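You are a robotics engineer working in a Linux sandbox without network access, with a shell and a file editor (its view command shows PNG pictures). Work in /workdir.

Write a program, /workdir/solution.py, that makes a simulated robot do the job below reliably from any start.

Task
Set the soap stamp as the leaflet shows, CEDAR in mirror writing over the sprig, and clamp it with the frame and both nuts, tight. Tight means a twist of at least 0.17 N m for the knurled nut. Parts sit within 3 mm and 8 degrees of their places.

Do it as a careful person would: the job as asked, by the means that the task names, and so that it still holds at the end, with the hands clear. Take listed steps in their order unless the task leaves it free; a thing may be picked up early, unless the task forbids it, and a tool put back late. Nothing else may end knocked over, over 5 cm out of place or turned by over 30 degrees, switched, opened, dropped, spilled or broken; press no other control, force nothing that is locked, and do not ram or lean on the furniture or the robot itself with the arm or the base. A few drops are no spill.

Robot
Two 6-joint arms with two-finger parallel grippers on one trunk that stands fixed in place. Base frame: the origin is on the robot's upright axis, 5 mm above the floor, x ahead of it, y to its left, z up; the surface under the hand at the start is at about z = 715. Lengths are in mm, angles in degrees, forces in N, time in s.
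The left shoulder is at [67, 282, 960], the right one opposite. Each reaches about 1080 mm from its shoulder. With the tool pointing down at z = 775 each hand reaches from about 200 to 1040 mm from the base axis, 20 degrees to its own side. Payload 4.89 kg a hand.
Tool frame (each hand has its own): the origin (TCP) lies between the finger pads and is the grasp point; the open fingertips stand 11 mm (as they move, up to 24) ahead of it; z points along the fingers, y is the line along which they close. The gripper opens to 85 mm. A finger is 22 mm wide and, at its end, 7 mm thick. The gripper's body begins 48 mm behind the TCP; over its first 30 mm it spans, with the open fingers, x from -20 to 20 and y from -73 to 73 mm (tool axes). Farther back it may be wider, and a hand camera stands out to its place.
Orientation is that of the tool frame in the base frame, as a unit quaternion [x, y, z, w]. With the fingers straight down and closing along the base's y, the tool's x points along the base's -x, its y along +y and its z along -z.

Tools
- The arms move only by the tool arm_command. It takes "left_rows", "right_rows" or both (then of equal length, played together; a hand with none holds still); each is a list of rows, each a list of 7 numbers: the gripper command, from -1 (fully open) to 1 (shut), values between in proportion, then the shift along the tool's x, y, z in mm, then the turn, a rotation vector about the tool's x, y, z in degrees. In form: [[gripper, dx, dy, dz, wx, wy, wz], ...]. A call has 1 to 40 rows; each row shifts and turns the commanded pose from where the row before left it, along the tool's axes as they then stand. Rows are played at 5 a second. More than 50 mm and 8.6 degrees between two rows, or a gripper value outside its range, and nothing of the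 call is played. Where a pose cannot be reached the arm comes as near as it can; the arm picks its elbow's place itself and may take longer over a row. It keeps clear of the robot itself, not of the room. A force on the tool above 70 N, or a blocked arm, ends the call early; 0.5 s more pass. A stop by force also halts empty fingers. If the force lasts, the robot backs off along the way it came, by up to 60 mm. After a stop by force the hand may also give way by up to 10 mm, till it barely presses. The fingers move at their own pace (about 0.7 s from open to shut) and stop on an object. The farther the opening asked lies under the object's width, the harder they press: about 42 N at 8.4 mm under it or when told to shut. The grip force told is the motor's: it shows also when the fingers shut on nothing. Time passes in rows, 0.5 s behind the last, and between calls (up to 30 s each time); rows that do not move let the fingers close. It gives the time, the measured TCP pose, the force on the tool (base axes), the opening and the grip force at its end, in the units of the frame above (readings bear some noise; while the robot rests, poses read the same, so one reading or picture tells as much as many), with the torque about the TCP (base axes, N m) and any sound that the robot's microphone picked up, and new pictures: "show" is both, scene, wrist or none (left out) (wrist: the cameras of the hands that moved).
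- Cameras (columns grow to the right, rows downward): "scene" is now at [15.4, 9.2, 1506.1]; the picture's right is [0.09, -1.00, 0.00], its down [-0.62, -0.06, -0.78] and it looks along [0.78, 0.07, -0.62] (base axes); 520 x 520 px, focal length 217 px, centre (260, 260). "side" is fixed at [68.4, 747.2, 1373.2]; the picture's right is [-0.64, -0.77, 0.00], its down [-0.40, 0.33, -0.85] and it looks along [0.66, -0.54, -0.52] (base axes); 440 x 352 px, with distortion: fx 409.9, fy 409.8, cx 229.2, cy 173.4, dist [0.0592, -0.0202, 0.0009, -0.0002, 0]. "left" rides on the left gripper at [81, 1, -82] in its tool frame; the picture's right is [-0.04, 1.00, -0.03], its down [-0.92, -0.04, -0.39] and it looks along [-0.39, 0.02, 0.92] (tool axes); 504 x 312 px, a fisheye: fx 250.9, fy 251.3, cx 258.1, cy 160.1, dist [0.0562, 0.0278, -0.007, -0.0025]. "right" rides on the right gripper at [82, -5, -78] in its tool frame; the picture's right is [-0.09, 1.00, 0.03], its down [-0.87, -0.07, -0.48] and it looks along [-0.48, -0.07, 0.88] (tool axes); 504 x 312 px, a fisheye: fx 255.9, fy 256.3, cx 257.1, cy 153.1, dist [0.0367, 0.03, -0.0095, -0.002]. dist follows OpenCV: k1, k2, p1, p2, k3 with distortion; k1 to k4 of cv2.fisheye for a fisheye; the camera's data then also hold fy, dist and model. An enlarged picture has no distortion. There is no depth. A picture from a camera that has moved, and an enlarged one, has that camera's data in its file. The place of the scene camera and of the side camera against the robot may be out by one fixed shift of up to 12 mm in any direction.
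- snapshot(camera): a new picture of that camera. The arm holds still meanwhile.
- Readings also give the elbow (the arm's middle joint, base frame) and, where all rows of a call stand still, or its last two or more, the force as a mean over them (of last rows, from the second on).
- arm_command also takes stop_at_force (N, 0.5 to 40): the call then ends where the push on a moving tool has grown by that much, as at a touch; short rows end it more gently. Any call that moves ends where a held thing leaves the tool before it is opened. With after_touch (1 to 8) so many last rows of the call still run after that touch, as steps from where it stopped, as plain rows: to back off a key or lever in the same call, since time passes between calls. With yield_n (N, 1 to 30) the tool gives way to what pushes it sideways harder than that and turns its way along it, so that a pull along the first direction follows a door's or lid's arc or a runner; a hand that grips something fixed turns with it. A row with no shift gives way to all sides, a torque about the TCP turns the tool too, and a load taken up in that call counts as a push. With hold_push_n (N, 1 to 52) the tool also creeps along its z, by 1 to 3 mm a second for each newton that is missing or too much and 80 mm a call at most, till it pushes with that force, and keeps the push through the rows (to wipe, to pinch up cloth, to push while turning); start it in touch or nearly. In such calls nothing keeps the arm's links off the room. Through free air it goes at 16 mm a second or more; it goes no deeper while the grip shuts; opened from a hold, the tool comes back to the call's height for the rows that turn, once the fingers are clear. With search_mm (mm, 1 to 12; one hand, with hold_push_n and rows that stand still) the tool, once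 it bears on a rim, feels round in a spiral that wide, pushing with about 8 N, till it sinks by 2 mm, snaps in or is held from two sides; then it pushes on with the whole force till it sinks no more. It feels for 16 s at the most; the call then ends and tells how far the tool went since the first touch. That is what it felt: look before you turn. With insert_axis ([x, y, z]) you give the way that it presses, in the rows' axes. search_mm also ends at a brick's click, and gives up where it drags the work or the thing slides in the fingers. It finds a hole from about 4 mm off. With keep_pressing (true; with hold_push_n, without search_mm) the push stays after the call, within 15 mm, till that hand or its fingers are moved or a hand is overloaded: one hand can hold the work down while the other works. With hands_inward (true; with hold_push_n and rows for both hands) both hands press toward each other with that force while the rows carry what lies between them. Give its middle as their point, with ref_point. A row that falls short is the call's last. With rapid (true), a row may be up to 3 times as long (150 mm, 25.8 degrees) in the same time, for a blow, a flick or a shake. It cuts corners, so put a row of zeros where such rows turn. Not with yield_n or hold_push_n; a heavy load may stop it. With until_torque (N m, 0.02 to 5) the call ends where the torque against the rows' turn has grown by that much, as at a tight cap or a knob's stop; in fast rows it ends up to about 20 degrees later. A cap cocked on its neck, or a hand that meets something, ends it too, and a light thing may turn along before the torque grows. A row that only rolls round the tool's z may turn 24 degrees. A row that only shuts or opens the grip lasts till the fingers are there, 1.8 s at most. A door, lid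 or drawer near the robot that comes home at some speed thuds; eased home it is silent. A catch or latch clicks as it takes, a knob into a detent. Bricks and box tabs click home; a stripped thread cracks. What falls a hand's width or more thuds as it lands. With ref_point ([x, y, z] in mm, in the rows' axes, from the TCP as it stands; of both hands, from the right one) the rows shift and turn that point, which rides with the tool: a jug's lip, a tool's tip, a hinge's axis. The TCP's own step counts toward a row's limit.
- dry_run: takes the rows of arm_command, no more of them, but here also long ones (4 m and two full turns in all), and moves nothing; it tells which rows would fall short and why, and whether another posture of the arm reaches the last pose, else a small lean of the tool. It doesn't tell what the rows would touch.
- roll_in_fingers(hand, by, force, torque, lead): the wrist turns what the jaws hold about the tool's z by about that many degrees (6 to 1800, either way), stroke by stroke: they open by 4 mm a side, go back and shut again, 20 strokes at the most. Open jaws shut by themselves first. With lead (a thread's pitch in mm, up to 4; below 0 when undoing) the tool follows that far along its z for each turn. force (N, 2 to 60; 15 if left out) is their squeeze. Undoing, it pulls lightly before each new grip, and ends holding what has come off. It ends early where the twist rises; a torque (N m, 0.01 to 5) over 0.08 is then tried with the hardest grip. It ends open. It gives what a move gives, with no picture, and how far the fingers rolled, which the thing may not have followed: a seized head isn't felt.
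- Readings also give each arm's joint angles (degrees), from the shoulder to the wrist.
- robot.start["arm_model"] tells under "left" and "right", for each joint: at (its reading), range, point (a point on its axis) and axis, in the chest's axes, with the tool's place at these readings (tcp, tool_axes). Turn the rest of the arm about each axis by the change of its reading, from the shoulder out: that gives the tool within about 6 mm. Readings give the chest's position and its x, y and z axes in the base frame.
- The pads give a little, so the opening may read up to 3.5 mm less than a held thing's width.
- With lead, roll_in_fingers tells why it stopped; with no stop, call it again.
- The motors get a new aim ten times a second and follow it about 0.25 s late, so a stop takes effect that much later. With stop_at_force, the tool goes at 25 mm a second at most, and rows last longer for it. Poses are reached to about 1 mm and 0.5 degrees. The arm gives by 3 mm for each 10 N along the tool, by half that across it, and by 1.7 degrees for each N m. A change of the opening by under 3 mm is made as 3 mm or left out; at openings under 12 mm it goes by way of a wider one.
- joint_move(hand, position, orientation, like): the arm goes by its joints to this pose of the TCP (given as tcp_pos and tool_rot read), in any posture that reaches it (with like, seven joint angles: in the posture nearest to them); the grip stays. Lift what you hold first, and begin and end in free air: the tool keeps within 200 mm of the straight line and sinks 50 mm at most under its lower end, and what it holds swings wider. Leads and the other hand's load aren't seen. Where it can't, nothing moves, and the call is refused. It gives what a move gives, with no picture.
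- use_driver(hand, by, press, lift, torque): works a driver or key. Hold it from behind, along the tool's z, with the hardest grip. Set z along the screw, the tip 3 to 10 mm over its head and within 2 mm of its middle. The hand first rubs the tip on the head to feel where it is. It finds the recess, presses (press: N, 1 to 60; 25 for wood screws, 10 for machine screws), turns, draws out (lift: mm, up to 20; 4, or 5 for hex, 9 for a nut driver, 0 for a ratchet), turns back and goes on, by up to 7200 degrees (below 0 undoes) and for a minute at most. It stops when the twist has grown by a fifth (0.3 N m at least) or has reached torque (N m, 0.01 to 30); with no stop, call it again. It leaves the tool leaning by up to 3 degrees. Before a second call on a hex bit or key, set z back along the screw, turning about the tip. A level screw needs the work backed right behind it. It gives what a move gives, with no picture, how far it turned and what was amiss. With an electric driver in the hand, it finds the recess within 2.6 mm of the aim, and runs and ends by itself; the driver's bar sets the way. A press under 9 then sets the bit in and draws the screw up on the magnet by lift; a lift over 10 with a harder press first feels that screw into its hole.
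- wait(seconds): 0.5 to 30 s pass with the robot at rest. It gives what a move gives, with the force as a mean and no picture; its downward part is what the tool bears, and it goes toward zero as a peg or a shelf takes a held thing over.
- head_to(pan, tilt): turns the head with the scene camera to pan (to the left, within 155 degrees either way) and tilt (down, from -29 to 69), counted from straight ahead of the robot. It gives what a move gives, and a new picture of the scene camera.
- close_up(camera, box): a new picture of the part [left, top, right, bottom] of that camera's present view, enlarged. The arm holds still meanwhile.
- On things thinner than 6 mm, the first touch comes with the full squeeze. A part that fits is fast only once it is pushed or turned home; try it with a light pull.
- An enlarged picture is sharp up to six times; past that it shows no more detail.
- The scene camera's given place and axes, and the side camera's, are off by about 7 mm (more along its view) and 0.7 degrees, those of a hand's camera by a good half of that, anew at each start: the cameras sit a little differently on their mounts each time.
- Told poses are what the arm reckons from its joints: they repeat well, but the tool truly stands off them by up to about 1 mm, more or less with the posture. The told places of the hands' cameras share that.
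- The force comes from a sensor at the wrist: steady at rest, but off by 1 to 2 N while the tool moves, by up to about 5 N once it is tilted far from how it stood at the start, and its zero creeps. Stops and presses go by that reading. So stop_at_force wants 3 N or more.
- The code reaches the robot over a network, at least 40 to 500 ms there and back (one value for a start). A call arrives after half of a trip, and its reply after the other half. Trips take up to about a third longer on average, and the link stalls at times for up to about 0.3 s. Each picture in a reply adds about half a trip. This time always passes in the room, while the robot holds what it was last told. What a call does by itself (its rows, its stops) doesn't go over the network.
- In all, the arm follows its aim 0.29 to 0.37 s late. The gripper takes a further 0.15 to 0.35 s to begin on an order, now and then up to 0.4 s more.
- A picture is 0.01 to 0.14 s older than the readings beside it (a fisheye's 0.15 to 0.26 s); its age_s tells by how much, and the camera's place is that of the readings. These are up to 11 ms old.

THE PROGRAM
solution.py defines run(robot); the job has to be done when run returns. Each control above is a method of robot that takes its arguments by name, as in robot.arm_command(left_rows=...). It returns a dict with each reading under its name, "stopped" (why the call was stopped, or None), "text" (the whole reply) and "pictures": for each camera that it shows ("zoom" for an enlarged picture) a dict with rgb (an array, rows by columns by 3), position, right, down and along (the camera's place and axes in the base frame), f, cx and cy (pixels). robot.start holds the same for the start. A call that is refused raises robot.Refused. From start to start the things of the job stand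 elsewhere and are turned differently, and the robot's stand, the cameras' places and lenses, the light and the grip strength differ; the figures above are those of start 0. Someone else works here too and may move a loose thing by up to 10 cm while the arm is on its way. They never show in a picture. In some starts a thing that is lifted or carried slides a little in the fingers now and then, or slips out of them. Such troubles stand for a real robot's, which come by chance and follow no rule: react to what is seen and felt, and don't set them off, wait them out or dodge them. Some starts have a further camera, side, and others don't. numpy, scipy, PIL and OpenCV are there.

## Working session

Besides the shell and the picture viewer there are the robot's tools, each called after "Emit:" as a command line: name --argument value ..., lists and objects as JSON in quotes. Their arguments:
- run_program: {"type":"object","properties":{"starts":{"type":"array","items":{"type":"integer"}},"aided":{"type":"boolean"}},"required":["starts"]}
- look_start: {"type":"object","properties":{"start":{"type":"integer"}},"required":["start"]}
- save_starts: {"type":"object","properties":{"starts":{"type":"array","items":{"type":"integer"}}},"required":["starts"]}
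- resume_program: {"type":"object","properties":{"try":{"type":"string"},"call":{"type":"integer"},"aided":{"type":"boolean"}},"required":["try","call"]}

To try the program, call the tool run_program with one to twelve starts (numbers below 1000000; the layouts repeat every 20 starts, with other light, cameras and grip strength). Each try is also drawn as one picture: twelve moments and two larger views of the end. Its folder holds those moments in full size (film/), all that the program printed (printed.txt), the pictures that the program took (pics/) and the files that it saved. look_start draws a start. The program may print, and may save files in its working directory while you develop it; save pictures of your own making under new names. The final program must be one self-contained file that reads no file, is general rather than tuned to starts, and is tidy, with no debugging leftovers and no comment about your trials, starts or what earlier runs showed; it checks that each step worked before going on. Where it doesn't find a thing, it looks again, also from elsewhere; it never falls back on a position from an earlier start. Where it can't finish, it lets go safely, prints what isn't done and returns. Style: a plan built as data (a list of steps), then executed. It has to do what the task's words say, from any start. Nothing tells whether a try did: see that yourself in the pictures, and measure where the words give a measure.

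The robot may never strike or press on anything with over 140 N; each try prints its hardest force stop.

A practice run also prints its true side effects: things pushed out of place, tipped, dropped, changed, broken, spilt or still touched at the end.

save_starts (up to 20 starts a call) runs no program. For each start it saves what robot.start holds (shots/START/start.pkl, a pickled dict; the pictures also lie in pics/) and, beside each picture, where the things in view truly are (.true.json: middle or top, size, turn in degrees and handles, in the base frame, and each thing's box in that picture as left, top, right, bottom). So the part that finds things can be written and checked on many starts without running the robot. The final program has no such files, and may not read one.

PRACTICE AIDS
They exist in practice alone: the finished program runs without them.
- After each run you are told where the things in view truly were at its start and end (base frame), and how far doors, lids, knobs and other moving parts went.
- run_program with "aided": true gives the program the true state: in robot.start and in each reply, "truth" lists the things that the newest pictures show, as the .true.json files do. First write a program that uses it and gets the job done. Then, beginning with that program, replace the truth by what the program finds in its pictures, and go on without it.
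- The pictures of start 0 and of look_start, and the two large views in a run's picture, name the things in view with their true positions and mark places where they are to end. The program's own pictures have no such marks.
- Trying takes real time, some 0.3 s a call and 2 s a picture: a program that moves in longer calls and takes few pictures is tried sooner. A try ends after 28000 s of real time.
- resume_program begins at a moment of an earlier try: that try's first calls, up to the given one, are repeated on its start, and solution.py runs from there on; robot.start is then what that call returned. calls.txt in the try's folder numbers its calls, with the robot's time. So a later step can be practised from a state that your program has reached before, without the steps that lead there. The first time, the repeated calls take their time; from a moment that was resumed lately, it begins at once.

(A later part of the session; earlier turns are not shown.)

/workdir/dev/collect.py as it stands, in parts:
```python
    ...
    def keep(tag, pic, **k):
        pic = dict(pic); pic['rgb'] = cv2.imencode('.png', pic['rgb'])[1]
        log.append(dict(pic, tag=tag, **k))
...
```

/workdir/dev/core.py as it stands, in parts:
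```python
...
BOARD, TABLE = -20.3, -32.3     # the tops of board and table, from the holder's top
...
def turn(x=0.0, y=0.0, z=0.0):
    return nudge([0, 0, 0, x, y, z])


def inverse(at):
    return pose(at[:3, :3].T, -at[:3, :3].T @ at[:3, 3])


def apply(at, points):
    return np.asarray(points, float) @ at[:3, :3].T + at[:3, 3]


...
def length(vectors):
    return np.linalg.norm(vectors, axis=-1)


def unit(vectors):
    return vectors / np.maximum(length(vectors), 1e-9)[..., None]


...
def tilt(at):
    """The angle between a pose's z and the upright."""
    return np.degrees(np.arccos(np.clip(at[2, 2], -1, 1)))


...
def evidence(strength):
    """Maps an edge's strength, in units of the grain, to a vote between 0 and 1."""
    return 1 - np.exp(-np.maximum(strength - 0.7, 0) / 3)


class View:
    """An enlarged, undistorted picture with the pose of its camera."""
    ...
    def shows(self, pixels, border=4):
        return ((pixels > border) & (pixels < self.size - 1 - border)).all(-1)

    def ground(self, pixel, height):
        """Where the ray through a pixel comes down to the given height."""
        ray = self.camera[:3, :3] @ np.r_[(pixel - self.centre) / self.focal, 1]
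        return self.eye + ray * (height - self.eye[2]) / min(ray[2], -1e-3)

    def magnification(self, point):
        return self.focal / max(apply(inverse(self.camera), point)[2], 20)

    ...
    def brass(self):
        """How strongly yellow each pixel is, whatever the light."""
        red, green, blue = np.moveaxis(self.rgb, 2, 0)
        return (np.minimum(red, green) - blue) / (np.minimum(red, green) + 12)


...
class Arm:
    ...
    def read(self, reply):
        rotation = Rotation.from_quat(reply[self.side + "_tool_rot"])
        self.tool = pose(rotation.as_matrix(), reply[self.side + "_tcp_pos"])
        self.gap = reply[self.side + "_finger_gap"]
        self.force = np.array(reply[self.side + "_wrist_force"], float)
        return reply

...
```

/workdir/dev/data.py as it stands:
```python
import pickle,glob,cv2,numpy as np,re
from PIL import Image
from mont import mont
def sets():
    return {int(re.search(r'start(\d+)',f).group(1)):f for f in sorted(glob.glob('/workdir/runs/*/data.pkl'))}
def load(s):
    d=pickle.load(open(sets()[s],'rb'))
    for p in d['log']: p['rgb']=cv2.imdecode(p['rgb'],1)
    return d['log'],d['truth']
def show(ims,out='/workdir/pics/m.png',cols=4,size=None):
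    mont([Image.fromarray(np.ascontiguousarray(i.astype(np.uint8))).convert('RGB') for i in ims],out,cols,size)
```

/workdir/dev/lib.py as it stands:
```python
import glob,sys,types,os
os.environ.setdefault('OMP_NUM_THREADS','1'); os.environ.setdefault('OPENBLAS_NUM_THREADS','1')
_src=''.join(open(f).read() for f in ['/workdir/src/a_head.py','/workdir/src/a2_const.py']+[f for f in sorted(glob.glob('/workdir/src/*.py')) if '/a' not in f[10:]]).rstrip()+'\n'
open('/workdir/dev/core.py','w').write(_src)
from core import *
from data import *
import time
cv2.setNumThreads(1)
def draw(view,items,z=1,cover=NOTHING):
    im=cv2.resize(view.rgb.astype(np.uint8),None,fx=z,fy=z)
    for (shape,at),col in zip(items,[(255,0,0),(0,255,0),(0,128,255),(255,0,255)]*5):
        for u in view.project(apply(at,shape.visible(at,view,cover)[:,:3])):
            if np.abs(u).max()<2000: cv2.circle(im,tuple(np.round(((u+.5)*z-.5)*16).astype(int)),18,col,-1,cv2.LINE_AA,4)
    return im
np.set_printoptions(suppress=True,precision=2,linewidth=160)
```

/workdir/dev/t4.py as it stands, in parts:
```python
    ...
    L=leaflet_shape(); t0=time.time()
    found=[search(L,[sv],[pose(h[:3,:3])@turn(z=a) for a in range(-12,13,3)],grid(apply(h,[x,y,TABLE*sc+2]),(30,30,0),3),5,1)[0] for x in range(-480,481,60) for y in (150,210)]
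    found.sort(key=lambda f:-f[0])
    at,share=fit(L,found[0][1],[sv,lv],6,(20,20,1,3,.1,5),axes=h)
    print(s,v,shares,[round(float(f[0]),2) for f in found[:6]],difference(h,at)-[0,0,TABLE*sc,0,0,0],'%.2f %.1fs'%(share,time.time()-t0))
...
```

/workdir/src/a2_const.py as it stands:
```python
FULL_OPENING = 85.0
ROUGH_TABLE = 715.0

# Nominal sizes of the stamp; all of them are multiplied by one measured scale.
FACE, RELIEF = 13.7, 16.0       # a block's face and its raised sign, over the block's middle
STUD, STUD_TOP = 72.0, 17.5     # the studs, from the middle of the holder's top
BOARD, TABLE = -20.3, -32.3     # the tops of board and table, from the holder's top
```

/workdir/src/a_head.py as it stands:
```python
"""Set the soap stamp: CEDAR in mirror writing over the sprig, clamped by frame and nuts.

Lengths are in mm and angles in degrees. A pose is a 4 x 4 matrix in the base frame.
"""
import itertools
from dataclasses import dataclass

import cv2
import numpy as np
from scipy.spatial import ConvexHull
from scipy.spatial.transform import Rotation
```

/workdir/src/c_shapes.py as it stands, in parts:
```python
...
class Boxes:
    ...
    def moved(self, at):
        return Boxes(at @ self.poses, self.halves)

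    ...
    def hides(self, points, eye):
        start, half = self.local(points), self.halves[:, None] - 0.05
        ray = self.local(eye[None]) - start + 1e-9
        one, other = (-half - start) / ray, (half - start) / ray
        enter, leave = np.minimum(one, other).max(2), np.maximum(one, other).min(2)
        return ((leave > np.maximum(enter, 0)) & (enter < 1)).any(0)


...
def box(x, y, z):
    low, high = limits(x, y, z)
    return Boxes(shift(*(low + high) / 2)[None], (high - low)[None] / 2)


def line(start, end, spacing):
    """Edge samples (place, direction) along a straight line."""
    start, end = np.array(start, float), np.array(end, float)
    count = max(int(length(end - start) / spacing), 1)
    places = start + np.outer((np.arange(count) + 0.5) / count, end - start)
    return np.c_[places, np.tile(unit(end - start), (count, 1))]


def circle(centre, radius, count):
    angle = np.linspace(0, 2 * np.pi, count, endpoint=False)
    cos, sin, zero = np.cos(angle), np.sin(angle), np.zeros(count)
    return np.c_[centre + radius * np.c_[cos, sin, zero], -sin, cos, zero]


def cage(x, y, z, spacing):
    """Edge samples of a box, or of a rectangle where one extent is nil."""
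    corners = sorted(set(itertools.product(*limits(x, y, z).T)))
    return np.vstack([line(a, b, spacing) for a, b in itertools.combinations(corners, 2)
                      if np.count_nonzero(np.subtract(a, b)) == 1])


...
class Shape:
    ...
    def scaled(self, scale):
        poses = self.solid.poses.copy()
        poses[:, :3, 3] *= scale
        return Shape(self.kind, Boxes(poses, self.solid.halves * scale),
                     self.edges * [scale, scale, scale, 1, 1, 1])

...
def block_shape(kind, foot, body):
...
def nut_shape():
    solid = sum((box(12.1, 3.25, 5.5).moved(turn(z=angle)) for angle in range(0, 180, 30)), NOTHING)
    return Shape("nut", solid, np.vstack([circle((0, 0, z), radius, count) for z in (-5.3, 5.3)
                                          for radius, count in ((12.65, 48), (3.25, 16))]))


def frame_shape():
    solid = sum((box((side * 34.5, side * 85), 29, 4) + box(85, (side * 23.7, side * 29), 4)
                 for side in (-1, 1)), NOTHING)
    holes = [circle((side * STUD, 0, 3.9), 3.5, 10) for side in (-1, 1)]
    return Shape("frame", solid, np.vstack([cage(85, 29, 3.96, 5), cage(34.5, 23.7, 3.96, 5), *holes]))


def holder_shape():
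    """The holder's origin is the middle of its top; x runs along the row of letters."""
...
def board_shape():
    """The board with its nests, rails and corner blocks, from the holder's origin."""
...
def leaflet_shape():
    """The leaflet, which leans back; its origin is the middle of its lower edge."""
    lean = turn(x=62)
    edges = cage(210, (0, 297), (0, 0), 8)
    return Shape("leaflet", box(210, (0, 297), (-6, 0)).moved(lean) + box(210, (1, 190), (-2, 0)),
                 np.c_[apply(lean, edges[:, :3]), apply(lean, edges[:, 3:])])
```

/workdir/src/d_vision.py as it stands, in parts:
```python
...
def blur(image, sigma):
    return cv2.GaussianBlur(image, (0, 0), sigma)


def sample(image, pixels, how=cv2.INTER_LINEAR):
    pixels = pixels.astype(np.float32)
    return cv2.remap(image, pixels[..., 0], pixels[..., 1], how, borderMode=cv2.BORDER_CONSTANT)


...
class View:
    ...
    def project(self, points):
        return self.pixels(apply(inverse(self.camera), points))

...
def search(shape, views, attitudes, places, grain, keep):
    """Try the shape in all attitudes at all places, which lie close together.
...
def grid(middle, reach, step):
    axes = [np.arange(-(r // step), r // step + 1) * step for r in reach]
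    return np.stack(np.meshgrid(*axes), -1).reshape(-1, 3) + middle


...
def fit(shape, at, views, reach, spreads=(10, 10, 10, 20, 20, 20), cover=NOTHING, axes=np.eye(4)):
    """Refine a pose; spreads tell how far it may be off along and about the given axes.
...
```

View /workdir/pics/m.png

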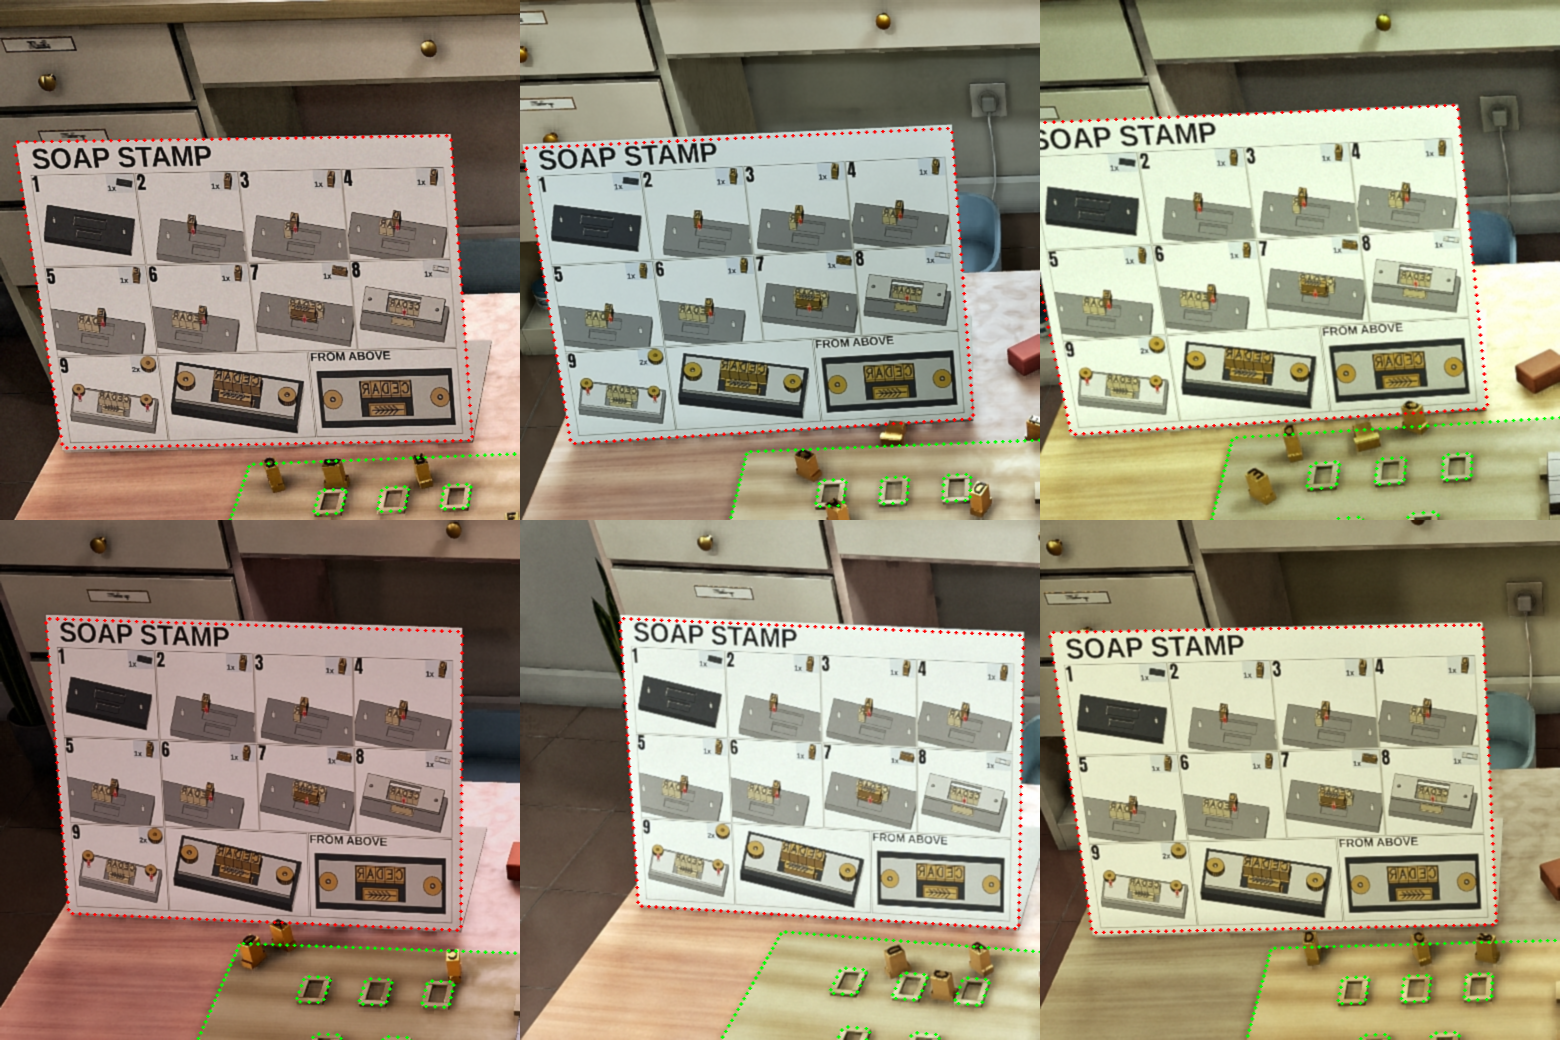

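```bash
cd /workdir/dev && cat > t5.py <<'E'
from lib import *
C=pickle.load(open('calib.pkl','rb'));S=pickle.load(open('scene.pkl','rb'))
ims=[]
for s in (18,19,6):
    log,T=load(s); e,h,sc,lf=S[s]
    for i,t in enumerate(T):
        if t['name']=='letter block' and t['tilt']>45:
            print(s,t['centre'],t['yaw'],t['tilt'],t['foot_top_z'],apply(inverse(h),t['centre']),apply(inverse(lf),t['centre']), h[2,3]+TABLE*sc)
            for p in log:
                if p.get('index')==i: ims.append(draw(View(p,C[s,p['side']][0]),[(leaflet_shape(),lf),(board_shape().scaled(sc),h)]))
show(ims,cols=6,size=330)
E
python t5.py
```

```text
18 [907.0, 203.0, 717.0] -165.0 90 [711.0, 723.0] [-239.34  138.94  -24.32] [127.25 -18.28   1.31] 710.753341670045
19 [861.0, 90.0, 728.0] 99.0 98 [715.0, 741.0] [-127.63  154.92  -20.32] [237.71   6.35   5.86] 717.6888216876924
19 [548.0, 203.0, 724.0] -141.0 90 [718.0, 730.0] [-267.06 -147.24  -24.32] [  97.01 -295.07   -4.29] 717.6888216876924
6 [698.0, 236.0, 729.0] -87.0 98 [716.0, 742.0] [-264.78 -144.73  -19.98] [ 103.08 -288.82    0.29] 718.7974017224029
```

View /workdir/pics/m.png

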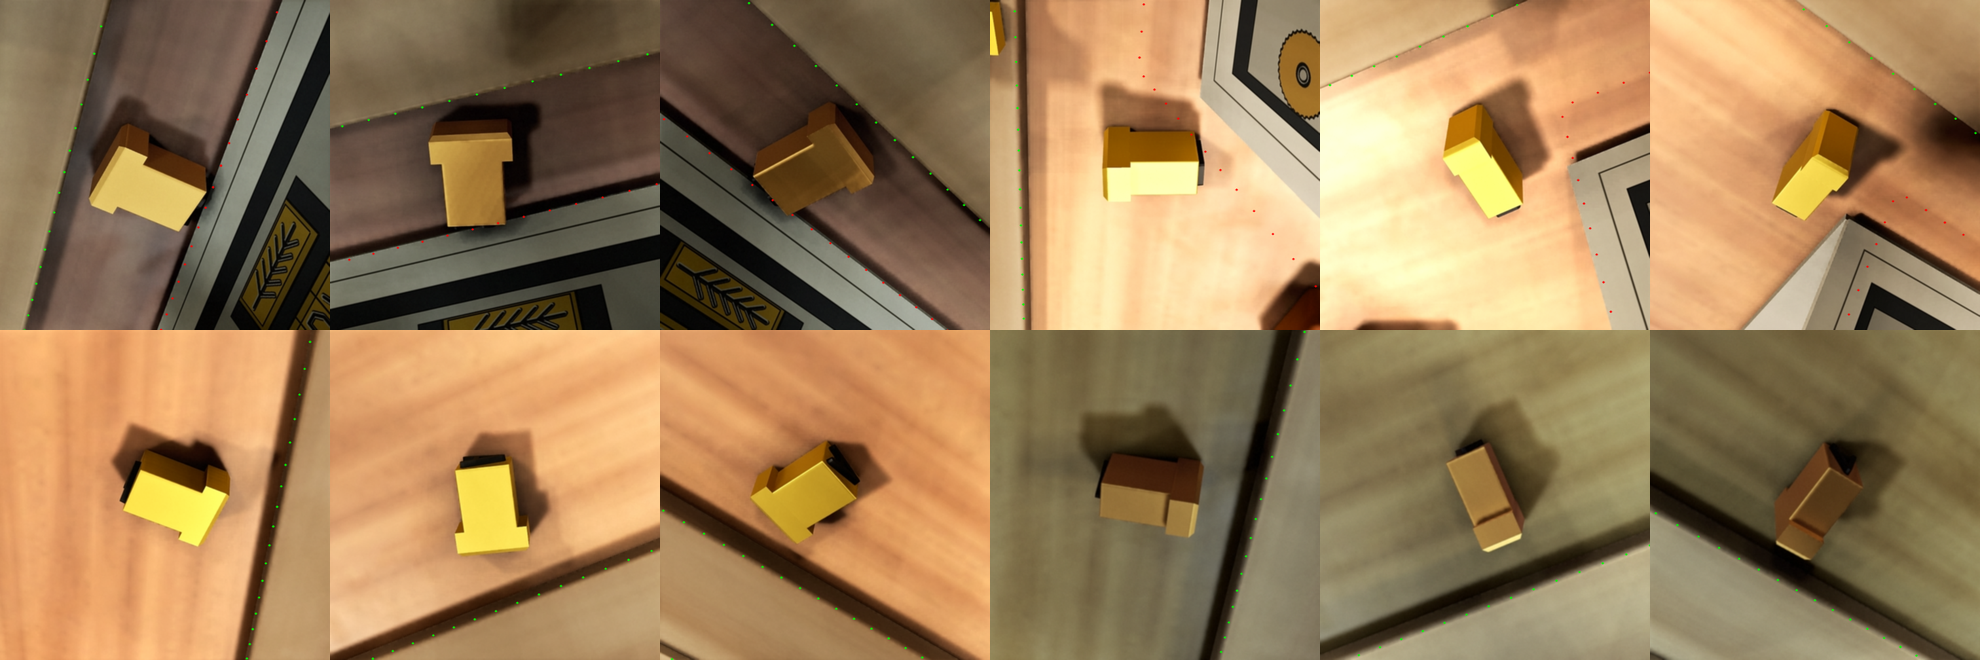

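```bash
cd /workdir && python - <<'E'
s=open('src/a2_const.py').read()
s+='''
# The strokes of each sign as it stands on its block when set, seen from above.
SIGNS = {
    "R": [[(3.4, -6.1), (3.4, 6.1), (-1.5, 6.1), (-3.4, 4.4), (-3.4, 1.2), (-1.5, -0.4), (3.4, -0.4)],
          [(-0.5, -0.4), (-3.6, -6.1)]],
    "A": [[(-3.7, -6.1), (0, 6.1), (3.7, -6.1)], [(-2.5, -2.2), (2.5, -2.2)]],
    "D": [[(3.4, 6.1), (-1, 6.1), (-3.6, 2.9), (-3.6, -2.9), (-1, -6.1), (3.4, -6.1), (3.4, 6.1)]],
    "E": [[(-3.5, 6.1), (3.3, 6.1), (3.3, -6.1), (-3.5, -6.1)], [(3.3, 0.3), (-1.8, 0.3)]],
    "C": [[(-3.4, 4.2), (-1.5, 6.1), (1.3, 6.1), (3.6, 3), (3.6, -3), (1.3, -6.1), (-1.5, -6.1), (-3.4, -4.2)]],
    "sprig": [[(-21, 0), (21, 0)]] + [[(7.3 - 6 * n, 5.6 - n / 3), (13 - 6 * n, 0), (7.3 - 6 * n, n / 3 - 5.6)]
                                      for n in range(5)],
}
'''
open('src/a2_const.py','w').write(s)
s=open('src/c_shapes.py').read()
s=s.replace("lean = turn(x=62)\n    edges = cage(210, (0, 297), (0, 0), 8)","lean = turn(x=61)\n    edges = cage(211, (2, 303), (0, 0), 8)").replace("box(210, (0, 297), (-6, 0))","box(211, (0, 303), (-6, 0))").replace("(1, 190), (-2, 0))","(1, 190), (0, 3))").replace("its origin is the middle of its lower edge","its origin is on the table, at the middle of its lower edge")
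open('src/c_shapes.py','w').write(s)
open('src/d2_signs.py','w').write('')
E
rm src/d2_signs.py
cat >> src/d_vision.py <<'E'


def turns(tips, step):
    """Attitudes made of each tipped pose and all turns about the upright within its period."""
    return [turn(z=angle) @ tip for tip, period in tips for angle in range(0, period, step)]


BLOCK_RESTS = turns([(turn(), 180), (turn(x=180), 180), (turn(y=90), 360), (turn(x=98), 360),
                     (turn(y=18), 360), (turn(x=18), 360), (turn(x=78), 360), (turn(y=72), 360),
                     (turn(y=108), 360)], 6)
RESTS = {"letter": BLOCK_RESTS, "sprig": BLOCK_RESTS,
         "nut": turns([(turn(), 1), (turn(x=90), 180), (turn(x=18), 360), (turn(x=40), 360)], 10),
         "frame": turns([(turn(), 180), (turn(y=5), 360), (turn(x=12), 360)], 2)}


def sign_match(name, at, scale, views):
    """How well the dark marks on a block's face agree with a sign, from -1 to 1."""
    half = np.array([22.4, 6.4] if name == "sprig" else [5.9, 8.4])
    samples = np.vstack([line([*a, 0], [*b, 0], 0.3)[:, :3] for stroke in SIGNS[name]
                         for a, b in zip(stroke, stroke[1:])])
    matches, weights = [], []
    for view in views:
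        eye = apply(inverse(at), view.eye)
        if unit(eye)[2] < 0.35:
            continue
        face = np.dstack(np.broadcast_arrays(*np.meshgrid(*(np.arange(-h, h, 0.2) for h in half)), FACE))
        seen = sample(view.rgb, view.project(apply(at, face * scale)))
        drawn = np.zeros(face.shape[:2], np.float32)
        for rise in np.linspace(0, RELIEF - FACE, 4):
            for spot in (samples[:, :2] - rise * eye[:2] / eye[2] + half) / 0.2:
                cv2.circle(drawn, np.round(spot).astype(int), 3 if name == "sprig" else 5, 1, -1)
        yellow = seen[..., :2].mean(2) - 0.8 * seen[..., 2]
        matches.append(-cv2.matchTemplate(yellow, blur(drawn, 1.5), cv2.TM_CCOEFF_NORMED).item())
        weights.append(unit(eye)[2] ** 2)
    return np.average(matches, weights=weights) if matches else 0.0
E
cd dev && sed -i 's/TABLE\*sc+2\]/TABLE*sc]/; s/(20,20,1,3,.1,5)/(20,20,.01,3,.01,5)/' t4.py && cat > t6.py <<'E'
from lib import *
from multiprocessing import Pool
C=pickle.load(open('calib.pkl','rb'))
def one(s):
    log,T=load(s); out=[];ims=[]
    rng=np.random.default_rng(s)
    for i,t in enumerate(T):
        ps=[p for p in log if p.get('index')==i]
        if not ps or t['name']=='clamp frame': continue
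        e,h,sc=C[s,ps[0]['side']]
        if (s,ps[0]['side'])==(6,'right'): continue
        shapes=[x.scaled(sc) for x in (block_shape('letter',(6.5,12),(6.5,9)),block_shape('sprig',(25,10),(23,7)),nut_shape())]
        views=[View(p,e) for p in ps]; t0=time.time()
        c=np.r_[t['centre'][:2]+rng.uniform(-8,8,2),h[2,3]-12]
        res=[]
        for sh in shapes:
            F=search(sh,views,RESTS[sh.kind],grid(c,(18,18,16),1.2),1.3,4)
            R=[(*fit(sh,at,views,1.5),f) for f,at in F]
            k=max(range(len(R)),key=lambda k:round(R[k][1],2)); res.append((sh,*R[k],k))
        sh,at,share,f,k=max(res,key=lambda r:r[2])
        txt=''
        if sh.kind!='nut':
            m=sorted([(sign_match(n,at@turn(z=a),sc,views),n,a) for n in SIGNS if (n=='sprig')==(sh.kind=='sprig') for a in (0,180)],reverse=True)
            txt=' '.join('%s%.2f'%(n[0],x) for x,n,a in m[:2])
        d=at[:3,3]-t['centre']
        bad=sh.kind not in t['name'] or length(d[:2])>2
        out.append('%d %s %s %s k%d d%s tilt %.0f/%d %s %.0fs %s'%(s,t['name'][:3],'/'.join('%.2f'%r[2] for r in res),'/'.join('%.2f'%r[3] for r in res),k,d.round(1),tilt(at),t['tilt'],txt,time.time()-t0,'BAD' if bad else ''))
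    return out
with Pool(2) as P:
    for o in P.map(one,sorted(sets())): print('\n'.join(o))
E
time python t6.py | tr -s ' '
```

```text
1 let 0.72/0.37/0.36 0.40/0.15/0.21 k0 d[0.4 0.6 1.6] tilt 1/0 C0.83 D0.68 4s 
1 let 0.83/0.25/0.40 0.44/0.14/0.24 k0 d[ 0.8 -0.1 1.1] tilt 1/0 E0.91 C0.54 4s 
1 let 0.87/0.28/0.36 0.44/0.13/0.24 k0 d[ 0.7 -0.1 1. ] tilt 0/0 D0.88 D0.68 4s 
1 let 0.82/0.26/0.35 0.42/0.14/0.22 k0 d[0.5 0.4 1. ] tilt 0/0 A0.94 R0.37 4s 
1 let 0.80/0.28/0.30 0.38/0.15/0.19 k1 d[0.7 0.7 0.7] tilt 90/90 R0.00 R0.00 3s 
1 spr 0.37/0.52/0.46 0.22/0.27/0.26 k1 d[0.9 1.4 1.4] tilt 16/19 s0.09 s0.06 3s 
1 knu 0.30/0.20/0.88 0.19/0.14/0.49 k0 d[-0.2 0.5 0.3] tilt 1/0 4s 
1 knu 0.30/0.24/0.92 0.18/0.16/0.49 k0 d[0.6 0.3 0.3] tilt 1/0 3s 
2 let 0.85/0.27/0.36 0.45/0.15/0.25 k0 d[-0.4 1.6 -0.1] tilt 0/0 C0.90 D0.73 4s 
2 let 0.83/0.27/0.41 0.46/0.15/0.25 k0 d[-0.4 1.4 0.2] tilt 0/0 E0.87 C0.51 4s 
2 let 0.81/0.23/0.36 0.44/0.15/0.25 k0 d[0.1 1.5 0.1] tilt 0/0 D0.93 C0.74 4s 
2 let 0.84/0.23/0.32 0.44/0.14/0.25 k0 d[-0.6 1. 0.5] tilt 0/0 A0.91 R0.37 3s 
2 let 0.82/0.21/0.33 0.44/0.14/0.22 k1 d[0.3 0.7 0.5] tilt 0/0 R0.81 E0.43 4s 
2 spr 0.49/0.84/0.43 0.23/0.37/0.23 k0 d[-0.1 -0.6 0.5] tilt 0/0 s0.84 s0.45 3s 
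2 knu 0.30/0.21/0.95 0.19/0.14/0.41 k0 d[ 0.3 -0. 0.1] tilt 2/0 3s 
2 knu 0.37/0.34/0.88 0.19/0.18/0.45 k0 d[ 0.1 -0.3 0.2] tilt 1/0 3s 
3 let 0.85/0.31/0.37 0.43/0.16/0.24 k0 d[ 0.1 -0.4 0.2] tilt 1/0 C0.91 D0.74 4s 
3 let 0.86/0.28/0.38 0.46/0.16/0.24 k0 d[-0.5 -0.5 0.1] tilt 0/0 E0.92 C0.52 3s 
3 let 0.86/0.25/0.35 0.44/0.16/0.24 k0 d[ 0.5 -0.7 0.4] tilt 0/0 D0.91 C0.71 3s 
3 let 0.88/0.27/0.34 0.43/0.16/0.20 k0 d[ 0.5 -0.5 0.1] tilt 0/0 A0.96 R0.41 4s 
3 let 0.88/0.38/0.33 0.46/0.16/0.23 k0 d[ 0. -0.1 0.2] tilt 1/0 R0.91 E0.52 3s 
3 spr 0.49/0.83/0.28 0.28/0.37/0.20 k0 d[ 0.3 0.3 -1.1] tilt 99/98 s0.73 s0.73 3s 
3 knu 0.26/0.25/0.90 0.16/0.14/0.46 k0 d[0.2 0.2 0.4] tilt 1/0 3s 
3 knu 0.26/0.18/0.86 0.17/0.12/0.45 k0 d[ 0.2 -0.3 0. ] tilt 0/0 3s 
4 let 0.86/0.26/0.38 0.46/0.16/0.28 k0 d[ 0.1 -0. 0.9] tilt 0/0 C0.88 D0.74 3s 
4 let 0.82/0.26/0.38 0.45/0.16/0.24 k0 d[ 0.6 -0.1 0.6] tilt 0/0 E0.84 C0.48 4s 
4 let 0.80/0.26/0.46 0.40/0.15/0.25 k0 d[0.5 0.3 0.9] tilt 0/0 D0.89 D0.70 4s 
4 let 0.81/0.24/0.32 0.41/0.16/0.20 k0 d[0.7 0.3 0.8] tilt 0/0 A0.95 R0.41 3s 
4 let 0.84/0.26/0.36 0.37/0.16/0.23 k1 d[0. 0.2 0.7] tilt 0/0 R0.92 E0.56 4s 
4 spr 0.48/0.86/0.37 0.23/0.41/0.21 k0 d[ 0.9 -0.4 -0.3] tilt 0/0 s0.81 s0.48 4s 
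4 knu 0.29/0.21/0.91 0.19/0.15/0.49 k0 d[ 0.1 -0. 0.3] tilt 1/0 4s 
4 knu 0.27/0.32/0.88 0.18/0.17/0.46 k0 d[ 0.3 -0.4 0.6] tilt 0/0 4s 
5 let 0.86/0.30/0.34 0.45/0.16/0.22 k0 d[0.4 0.7 0.9] tilt 0/0 C0.88 D0.69 4s 
5 let 0.86/0.32/0.40 0.45/0.17/0.24 k0 d[0.5 0.2 0.7] tilt 0/0 E0.94 C0.54 4s 
5 let 0.83/0.28/0.38 0.43/0.16/0.23 k0 d[-0.2 0. 1.1] tilt 0/0 D0.89 C0.70 4s 
5 let 0.89/0.27/0.33 0.44/0.17/0.23 k0 d[0.3 0.5 0.9] tilt 0/0 A0.96 R0.41 4s 
5 let 0.87/0.23/0.34 0.45/0.17/0.25 k0 d[0.5 0.3 1. ] tilt 0/0 R0.91 E0.54 4s 
5 spr 0.49/0.86/0.41 0.24/0.36/0.20 k0 d[0.2 0.3 0.2] tilt 0/0 s0.75 s0.45 3s 
5 knu 0.30/0.24/0.89 0.18/0.15/0.43 k0 d[0.2 0.9 0. ] tilt 1/0 3s 
5 knu 0.28/0.28/0.95 0.21/0.15/0.47 k0 d[ 0.7 0.5 -0.2] tilt 1/0 4s 
6 let 0.85/0.20/0.34 0.45/0.15/0.24 k0 d[-0.1 -0.2 0.3] tilt 0/0 C0.87 D0.74 4s 
6 let 0.80/0.28/0.34 0.44/0.16/0.25 k0 d[-0.5 -0.5 0.2] tilt 0/0 D0.85 C0.66 4s 
6 let 0.79/0.26/0.30 0.42/0.17/0.26 k0 d[-1.1 0.3 0. ] tilt 99/98 R0.00 R0.00 4s 
6 let 0.81/0.32/0.37 0.44/0.17/0.23 k0 d[-0.3 -0.3 0.7] tilt 0/0 R0.83 E0.49 4s 
9 let 0.90/0.28/0.37 0.49/0.17/0.27 k0 d[-0.3 0.5 1.3] tilt 0/0 C0.87 D0.67 3s 
9 let 0.89/0.32/0.42 0.46/0.18/0.27 k0 d[0.4 0.6 1.5] tilt 0/0 E0.87 C0.51 3s 
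9 let 0.89/0.25/0.43 0.49/0.17/0.28 k0 d[0.4 0.6 1.4] tilt 0/0 D0.89 C0.68 3s 
9 let 0.92/0.27/0.39 0.46/0.15/0.25 k1 d[-0.3 0.2 1.1] tilt 0/0 A0.94 R0.44 4s 
9 let 0.88/0.27/0.37 0.45/0.15/0.25 k0 d[ 0.5 -0.2 1.1] tilt 0/0 R0.91 E0.52 4s 
9 spr 0.61/0.89/0.39 0.26/0.41/0.24 k0 d[0.2 0.1 0.1] tilt 1/0 s0.85 s0.48 4s 
9 knu 0.28/0.19/0.94 0.19/0.14/0.48 k0 d[-0.4 0.6 0.4] tilt 1/0 3s 
9 knu 0.25/0.23/0.90 0.17/0.12/0.37 k1 d[ 0. 0.5 -0.6] tilt 1/0 3s 
10 let 0.85/0.29/0.40 0.44/0.17/0.25 k0 d[0. 1.2 0.3] tilt 0/0 C0.90 D0.72 3s 
10 let 0.80/0.31/0.42 0.41/0.19/0.25 k0 d[ 0.8 -0.5 0.6] tilt 0/0 E0.91 C0.51 3s 
10 let 0.90/0.25/0.43 0.44/0.18/0.25 k0 d[-0.1 0.8 0.4] tilt 0/0 D0.85 C0.65 4s 
10 let 0.89/0.30/0.40 0.44/0.17/0.25 k0 d[-0.1 0.3 0.6] tilt 0/0 A0.94 R0.41 3s 
10 let 0.85/0.29/0.39 0.44/0.18/0.23 k0 d[-0. 0.5 0.3] tilt 1/0 R0.82 E0.54 3s 
10 spr 0.50/0.84/0.39 0.30/0.35/0.23 k0 d[-0. -0.7 1. ] tilt 15/15 s0.81 s0.50 3s 
10 knu 0.27/0.18/0.92 0.19/0.13/0.47 k0 d[ 0.3 -0.8 0.3] tilt 1/0 4s 
10 knu 0.40/0.28/0.74 0.25/0.18/0.26 k2 d[ 0.1 -0.3 1.1] tilt 90/90 3s 
12 let 0.83/0.33/0.35 0.38/0.17/0.24 k0 d[ 0.5 -0.1 0.4] tilt 0/0 C0.90 D0.75 4s 
12 let 0.84/0.28/0.39 0.45/0.17/0.23 k0 d[0. 0.3 0.7] tilt 0/0 E0.92 C0.54 4s 
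12 let 0.78/0.29/0.36 0.41/0.16/0.23 k0 d[-0. 0.1 0.7] tilt 0/0 D0.91 C0.72 4s 
12 let 0.83/0.31/0.37 0.39/0.15/0.21 k0 d[ 0.1 -0. 0.6] tilt 0/0 A0.94 R0.38 3s 
12 let 0.81/0.24/0.33 0.41/0.16/0.23 k0 d[0. 0.1 0.3] tilt 1/0 R0.92 E0.56 4s 
12 spr 0.48/0.89/0.34 0.24/0.35/0.22 k0 d[-0.2 0.4 0.3] tilt 0/0 s0.77 s0.46 4s 
12 knu 0.29/0.31/0.92 0.18/0.14/0.46 k0 d[0.4 0.3 0.6] tilt 1/0 4s 
12 knu 0.35/0.31/0.93 0.21/0.20/0.40 k1 d[0. 0. 0.8] tilt 1/0 4s 
13 let 0.85/0.27/0.29 0.37/0.16/0.23 k3 d[ 0.3 -1. 2.3] tilt 0/0 C0.90 D0.72 4s 
13 let 0.79/0.29/0.34 0.44/0.16/0.24 k0 d[-0.5 -0.8 2.4] tilt 0/0 E0.79 C0.46 4s 
13 let 0.81/0.34/0.38 0.40/0.19/0.25 k0 d[-0.6 -0.6 2.3] tilt 0/0 D0.87 C0.65 4s 
13 let 0.78/0.34/0.41 0.42/0.16/0.24 k0 d[-0.4 -0.2 2.5] tilt 0/0 A0.87 R0.38 4s 
13 let 0.84/0.26/0.37 0.45/0.15/0.24 k0 d[-0.7 -0.9 2.1] tilt 0/0 R0.89 E0.50 4s 
13 spr 0.52/0.86/0.35 0.24/0.33/0.22 k0 d[-0.6 -0.1 -0.3] tilt 0/0 s0.83 s0.49 4s 
13 knu 0.25/0.26/0.94 0.20/0.14/0.44 k0 d[-0.7 0.2 -0.6] tilt 0/0 4s 
13 knu 0.27/0.20/0.87 0.17/0.12/0.47 k0 d[-0.6 -0.4 -0.5] tilt 0/0 3s 
15 let 0.79/0.24/0.37 0.42/0.14/0.22 k0 d[-0.5 0.2 0.6] tilt 0/0 C0.87 D0.67 4s 
15 let 0.84/0.39/0.38 0.42/0.18/0.22 k0 d[-0.4 -0. 0.9] tilt 0/0 E0.92 C0.53 4s 
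15 let 0.84/0.29/0.39 0.46/0.16/0.27 k0 d[0.1 0.6 0.8] tilt 0/0 D0.89 C0.67 4s 
15 let 0.89/0.30/0.39 0.40/0.17/0.24 k0 d[-0.1 0.2 0.5] tilt 0/0 A0.94 R0.38 4s 
15 let 0.85/0.29/0.37 0.40/0.17/0.23 k0 d[-0.1 0.5 0.9] tilt 0/0 R0.89 E0.51 3s 
15 spr 0.52/0.89/0.37 0.27/0.31/0.20 k0 d[ 0.1 0.1 -0.1] tilt 21/21 s0.86 s0.50 4s 
15 knu 0.27/0.20/0.94 0.19/0.13/0.49 k0 d[-0.3 0.5 -0.6] tilt 1/0 4s 
15 knu 0.26/0.20/0.96 0.22/0.15/0.45 k0 d[-0.3 0.3 0.2] tilt 1/0 4s 
16 let 0.72/0.23/0.37 0.44/0.15/0.26 k0 d[ 0.7 -0.2 3.9] tilt 0/0 C0.79 D0.65 4s 
16 let 0.76/0.26/0.35 0.40/0.18/0.23 k0 d[-0.2 -0.2 3.7] tilt 1/0 E0.84 C0.51 4s 
16 let 0.74/0.24/0.37 0.45/0.17/0.24 k0 d[0.2 0.4 3.3] tilt 0/0 D0.83 C0.67 3s 
16 let 0.73/0.26/0.36 0.42/0.14/0.21 k0 d[ 0.7 -0.4 3.6] tilt 0/0 A0.86 R0.46 4s 
16 let 0.70/0.24/0.36 0.38/0.16/0.23 k0 d[ 0.8 -0.2 3.9] tilt 1/0 R0.81 E0.46 3s 
16 spr 0.57/0.86/0.44 0.26/0.40/0.23 k0 d[0.3 0.2 0. ] tilt 1/0 s0.74 s0.42 3s 
16 knu 0.31/0.26/0.90 0.19/0.14/0.42 k1 d[ 0.6 -0.6 0.1] tilt 1/0 3s 
16 knu 0.26/0.22/0.89 0.19/0.13/0.48 k0 d[-0.2 -0.5 0.3] tilt 1/0 3s 
18 let 0.86/0.27/0.43 0.42/0.15/0.26 k0 d[-0.4 0.2 1.2] tilt 0/0 C0.85 D0.72 3s 
18 let 0.82/0.28/0.44 0.42/0.19/0.26 k0 d[0.3 0.4 0.3] tilt 1/0 E0.78 C0.44 3s 
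18 let 0.88/0.27/0.41 0.46/0.15/0.26 k0 d[0.6 0.9 0.5] tilt 0/0 D0.86 C0.65 3s 
18 let 0.88/0.29/0.39 0.44/0.16/0.19 k0 d[ 0.3 -0. 0.9] tilt 0/0 A0.90 R0.44 3s 
18 let 0.81/0.31/0.32 0.34/0.16/0.19 k0 d[ 0.2 0.2 -0.2] tilt 88/90 R0.00 R0.00 4s 
18 spr 0.56/0.91/0.38 0.28/0.43/0.24 k0 d[-0.1 0.2 0.1] tilt 18/19 s0.78 s0.52 3s 
18 knu 0.29/0.26/0.95 0.20/0.14/0.44 k0 d[-0.3 0.3 0.2] tilt 1/0 3s 
18 knu 0.30/0.19/0.95 0.18/0.13/0.47 k0 d[0.5 0.4 0.1] tilt 1/0 3s 
19 let 0.80/0.30/0.43 0.47/0.18/0.28 k0 d[0.6 0.9 0.7] tilt 0/0 C0.82 D0.70 4s 
19 let 0.78/0.24/0.35 0.41/0.15/0.23 k0 d[1. 0.2 0.3] tilt 98/98 R0.00 R0.00 3s 
19 let 0.82/0.29/0.36 0.46/0.18/0.27 k0 d[0.2 0.9 0.9] tilt 0/0 D0.85 D0.67 3s 
19 let 0.82/0.31/0.33 0.42/0.20/0.24 k0 d[ 0.2 0.5 -0.2] tilt 90/90 A0.92 D0.73 3s 
19 let 0.82/0.31/0.42 0.45/0.18/0.27 k0 d[-0.1 0.8 0.5] tilt 0/0 R0.78 E0.42 3s 
19 spr 0.52/0.87/0.34 0.29/0.40/0.24 k0 d[ 0. -0.4 0.3] tilt 0/0 s0.76 s0.47 3s 
19 knu 0.30/0.40/0.90 0.20/0.18/0.48 k0 d[ 0. -0.4 0.4] tilt 1/0 3s 
19 knu 0.28/0.19/0.92 0.18/0.12/0.50 k0 d[ 0.3 -0.3 0.5] tilt 1/0 3s 
real	3m41.355s
user	6m29.001s
sys	0m1.181s
```

```bash
cd /workdir/dev && python t4.py | cut -d']' -f4- | head -6; cat > t7.py <<'E'
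from lib import *
from multiprocessing import Pool
S=pickle.load(open('scene.pkl','rb'))
def glints(view,mask):
    z=view.magnification(view.ground(view.size/2,730))
    b=view.brass()
    back=cv2.medianBlur(np.clip(b*160+80,0,255).astype(np.uint8),2*int(30*z)+1)/160-.5
    edges=blur(evidence(length(np.hypot(*view.slopes))-view.shading),4*z)
    m=blur(np.clip(b-back,0,.3)*mask,3.5*z)*edges
    pk=(m==cv2.dilate(m,np.ones((2*int(12*z)+1,)*2)))&(m>0.01)
    return [(m[r,c],np.array([c,r])) for r,c in np.argwhere(pk)]
def one(s):
    log,T=load(s); e,h,sc,lf=S[s]
    shapes=[x.scaled(sc) for x in (block_shape('letter',(6.5,12),(6.5,9)),block_shape('sprig',(25,10),(23,7)),nut_shape())]
    cover=leaflet_shape().solid.moved(lf)+holder_shape().scaled(sc).solid.moved(h)
    out=[];t0=time.time()
    tiles=[View(p,e) for p in log if p['tag']=='tile']
    for v in tiles:
        px=np.dstack(np.meshgrid(*map(np.arange,v.size))).reshape(-1,2)
        ray=np.c_[(px-v.centre)/v.focal,np.ones(len(px))]@v.camera[:3,:3].T
        g=v.eye+ray*((h[2,3]+TABLE*sc-v.eye[2])/ray[:,2:])
        mask=~cover.hides(g,v.eye).reshape(v.size[::-1])
        for m,u in glints(v,mask):
            p=v.ground(u,h[2,3]-14); r=apply(inverse(h),p)
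            if r[1]<200 and v.shows(u,12):
                f=max(search(sh,[v],RESTS[sh.kind][:180:2],grid(p,(14,10,0),1),1.3,1)[0][0] for sh in shapes)
                out.append((m,p,f))
    out.sort(key=lambda o:-o[0]); keep=[]
    for o in out:
        if all(length(o[1]-k[1])>20 for k in keep): keep.append(o)
    P=[t for t in T if t['name'] in('letter block','sprig block','knurled nut')]
    txt=[];hit=set()
    for m,p,f in keep:
        d=[length((p-t['centre'])[:2]) for t in P]; k=int(np.argmin(d))
        if d[k]<25: hit.add(k)
        txt.append(('%s%d'%(P[k]['name'][0],d[k]) if d[k]<25 else 'X')+':%d/%d'%(m*1000,f*100))
    sv=[View(p,e) for p in log if p['tag']=='survey'][1]; fr=frame_shape().scaled(sc)
    F=sorted([search(fr,[sv],RESTS['frame'][:90:2],grid(apply(h,[x,y,BOARD+14]),(40,40,0),2),2.5,1)[0] for x in range(-400,401,80) for y in range(-160,161,80)],key=lambda f:-f[0])
    tf=[t for t in T if t['name']=='clamp frame'][0]
    return '%d %d/%d %s | %s %.0fs'%(s,len(hit),len(P),' '.join(txt[5:15]),[(int(f*100),int(length((at[:3,3]-tf['centre'])[:2]))) for f,at in F[:3]],time.time()-t0)
with Pool(2) as P: print('\n'.join(P.map(one,sorted(sets()))))
E
time python t7.py
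```

```text
 [-373.75  154.31    0.     -0.38   -0.01   -1.4 ] 0.84 5.2s
 [-368.4   155.53    0.      0.09   -0.      1.86] 0.85 5.1s
 [-362.61  152.65    0.      1.39    0.      0.3 ] 0.82 5.4s
 [-375.07  159.86    0.     -0.23   -0.     -0.95] 0.85 5.6s
 [-364.35  155.79   -0.     -0.95    0.02    1.31] 0.84 5.6s
 [-365.56  149.82    0.     -1.03   -0.     -0.05] 0.88 5.5s
1 8/8 l4:132/34 s10:130/22 l9:129/26 k15:127/45 X:125/22 X:120/19 X:117/22 k14:114/41 l8:110/21 l6:98/33 | [(35, 2), (27, 12), (22, 51)] 70s
2 7/8 l5:120/27 l7:120/18 X:117/29 s22:116/34 l23:109/32 l7:109/20 k12:106/37 X:105/18 k23:89/39 X:80/34 | [(29, 4), (23, 9), (19, 157)] 61s
3 8/8 l8:122/27 l9:121/19 l6:118/30 X:118/29 k12:118/53 k11:110/51 X:97/28 X:96/39 X:95/22 X:94/27 | [(40, 2), (22, 57), (21, 179)] 61s
4 8/8 l5:134/24 l20:128/31 l17:126/30 k14:120/41 X:119/21 k19:114/46 l19:106/28 X:105/19 X:81/11 X:77/17 | [(38, 6), (36, 6), (23, 147)] 60s
5 8/8 l5:142/27 k12:139/44 k20:136/50 s18:129/29 s20:129/25 l6:127/28 s16:125/34 l7:123/37 l6:107/36 X:104/28 | [(33, 4), (23, 156), (23, 152)] 63s
6 7/8 X:115/24 l9:94/24 l8:93/35 l10:92/31 X:80/19 l20:78/36 l16:70/35 X:51/26 X:39/27 X:37/22 | [(40, 0), (23, 183), (23, 51)] 56s
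9 8/8 l5:155/37 l7:154/34 l7:151/26 l20:151/43 l8:140/32 X:111/19 X:107/30 k23:99/41 k13:97/44 X:86/39 | [(37, 1), (21, 169), (21, 172)] 70s
10 8/8 l8:146/27 l23:141/37 k6:139/50 k10:135/44 l21:135/43 X:121/22 l15:117/38 l8:107/29 X:73/19 X:62/18 | [(36, 6), (21, 153), (21, 153)] 55s
12 8/8 k10:112/47 k12:106/46 s11:106/37 l20:104/30 l7:100/29 l24:99/28 l18:97/30 l8:95/25 l9:93/29 l21:87/32 | [(39, 2), (26, 20), (22, 137)] 55s
13 8/8 k9:135/47 s20:130/25 X:128/24 s24:127/29 l8:121/22 l7:121/21 l24:120/33 l23:119/35 k8:119/47 l20:117/39 | [(33, 6), (21, 170), (19, 169)] 54s
15 8/8 l19:135/34 l15:121/37 l8:120/25 k6:108/49 X:105/32 k10:98/49 l8:94/35 X:79/19 X:62/24 X:59/24 | [(39, 4), (22, 47), (22, 144)] 54s
16 8/8 l23:128/30 s9:124/27 l7:123/25 X:115/23 l23:113/31 X:113/33 l10:110/24 X:107/20 l10:106/20 X:102/30 | [(39, 3), (25, 55), (21, 180)] 73s
18 8/8 l18:146/34 l5:137/29 l6:133/27 X:119/31 k6:118/47 k7:99/48 l9:99/24 X:89/21 X:54/26 X:47/24 | [(40, 5), (25, 50), (21, 46)] 49s
19 8/8 s7:140/35 l7:131/31 l8:128/44 k11:127/48 k11:123/47 X:113/33 l8:108/43 X:92/20 X:75/18 X:63/31 | [(38, 5), (23, 51), (21, 173)] 63s
real	7m43.811s
user	13m43.024s
sys	0m2.778s
```

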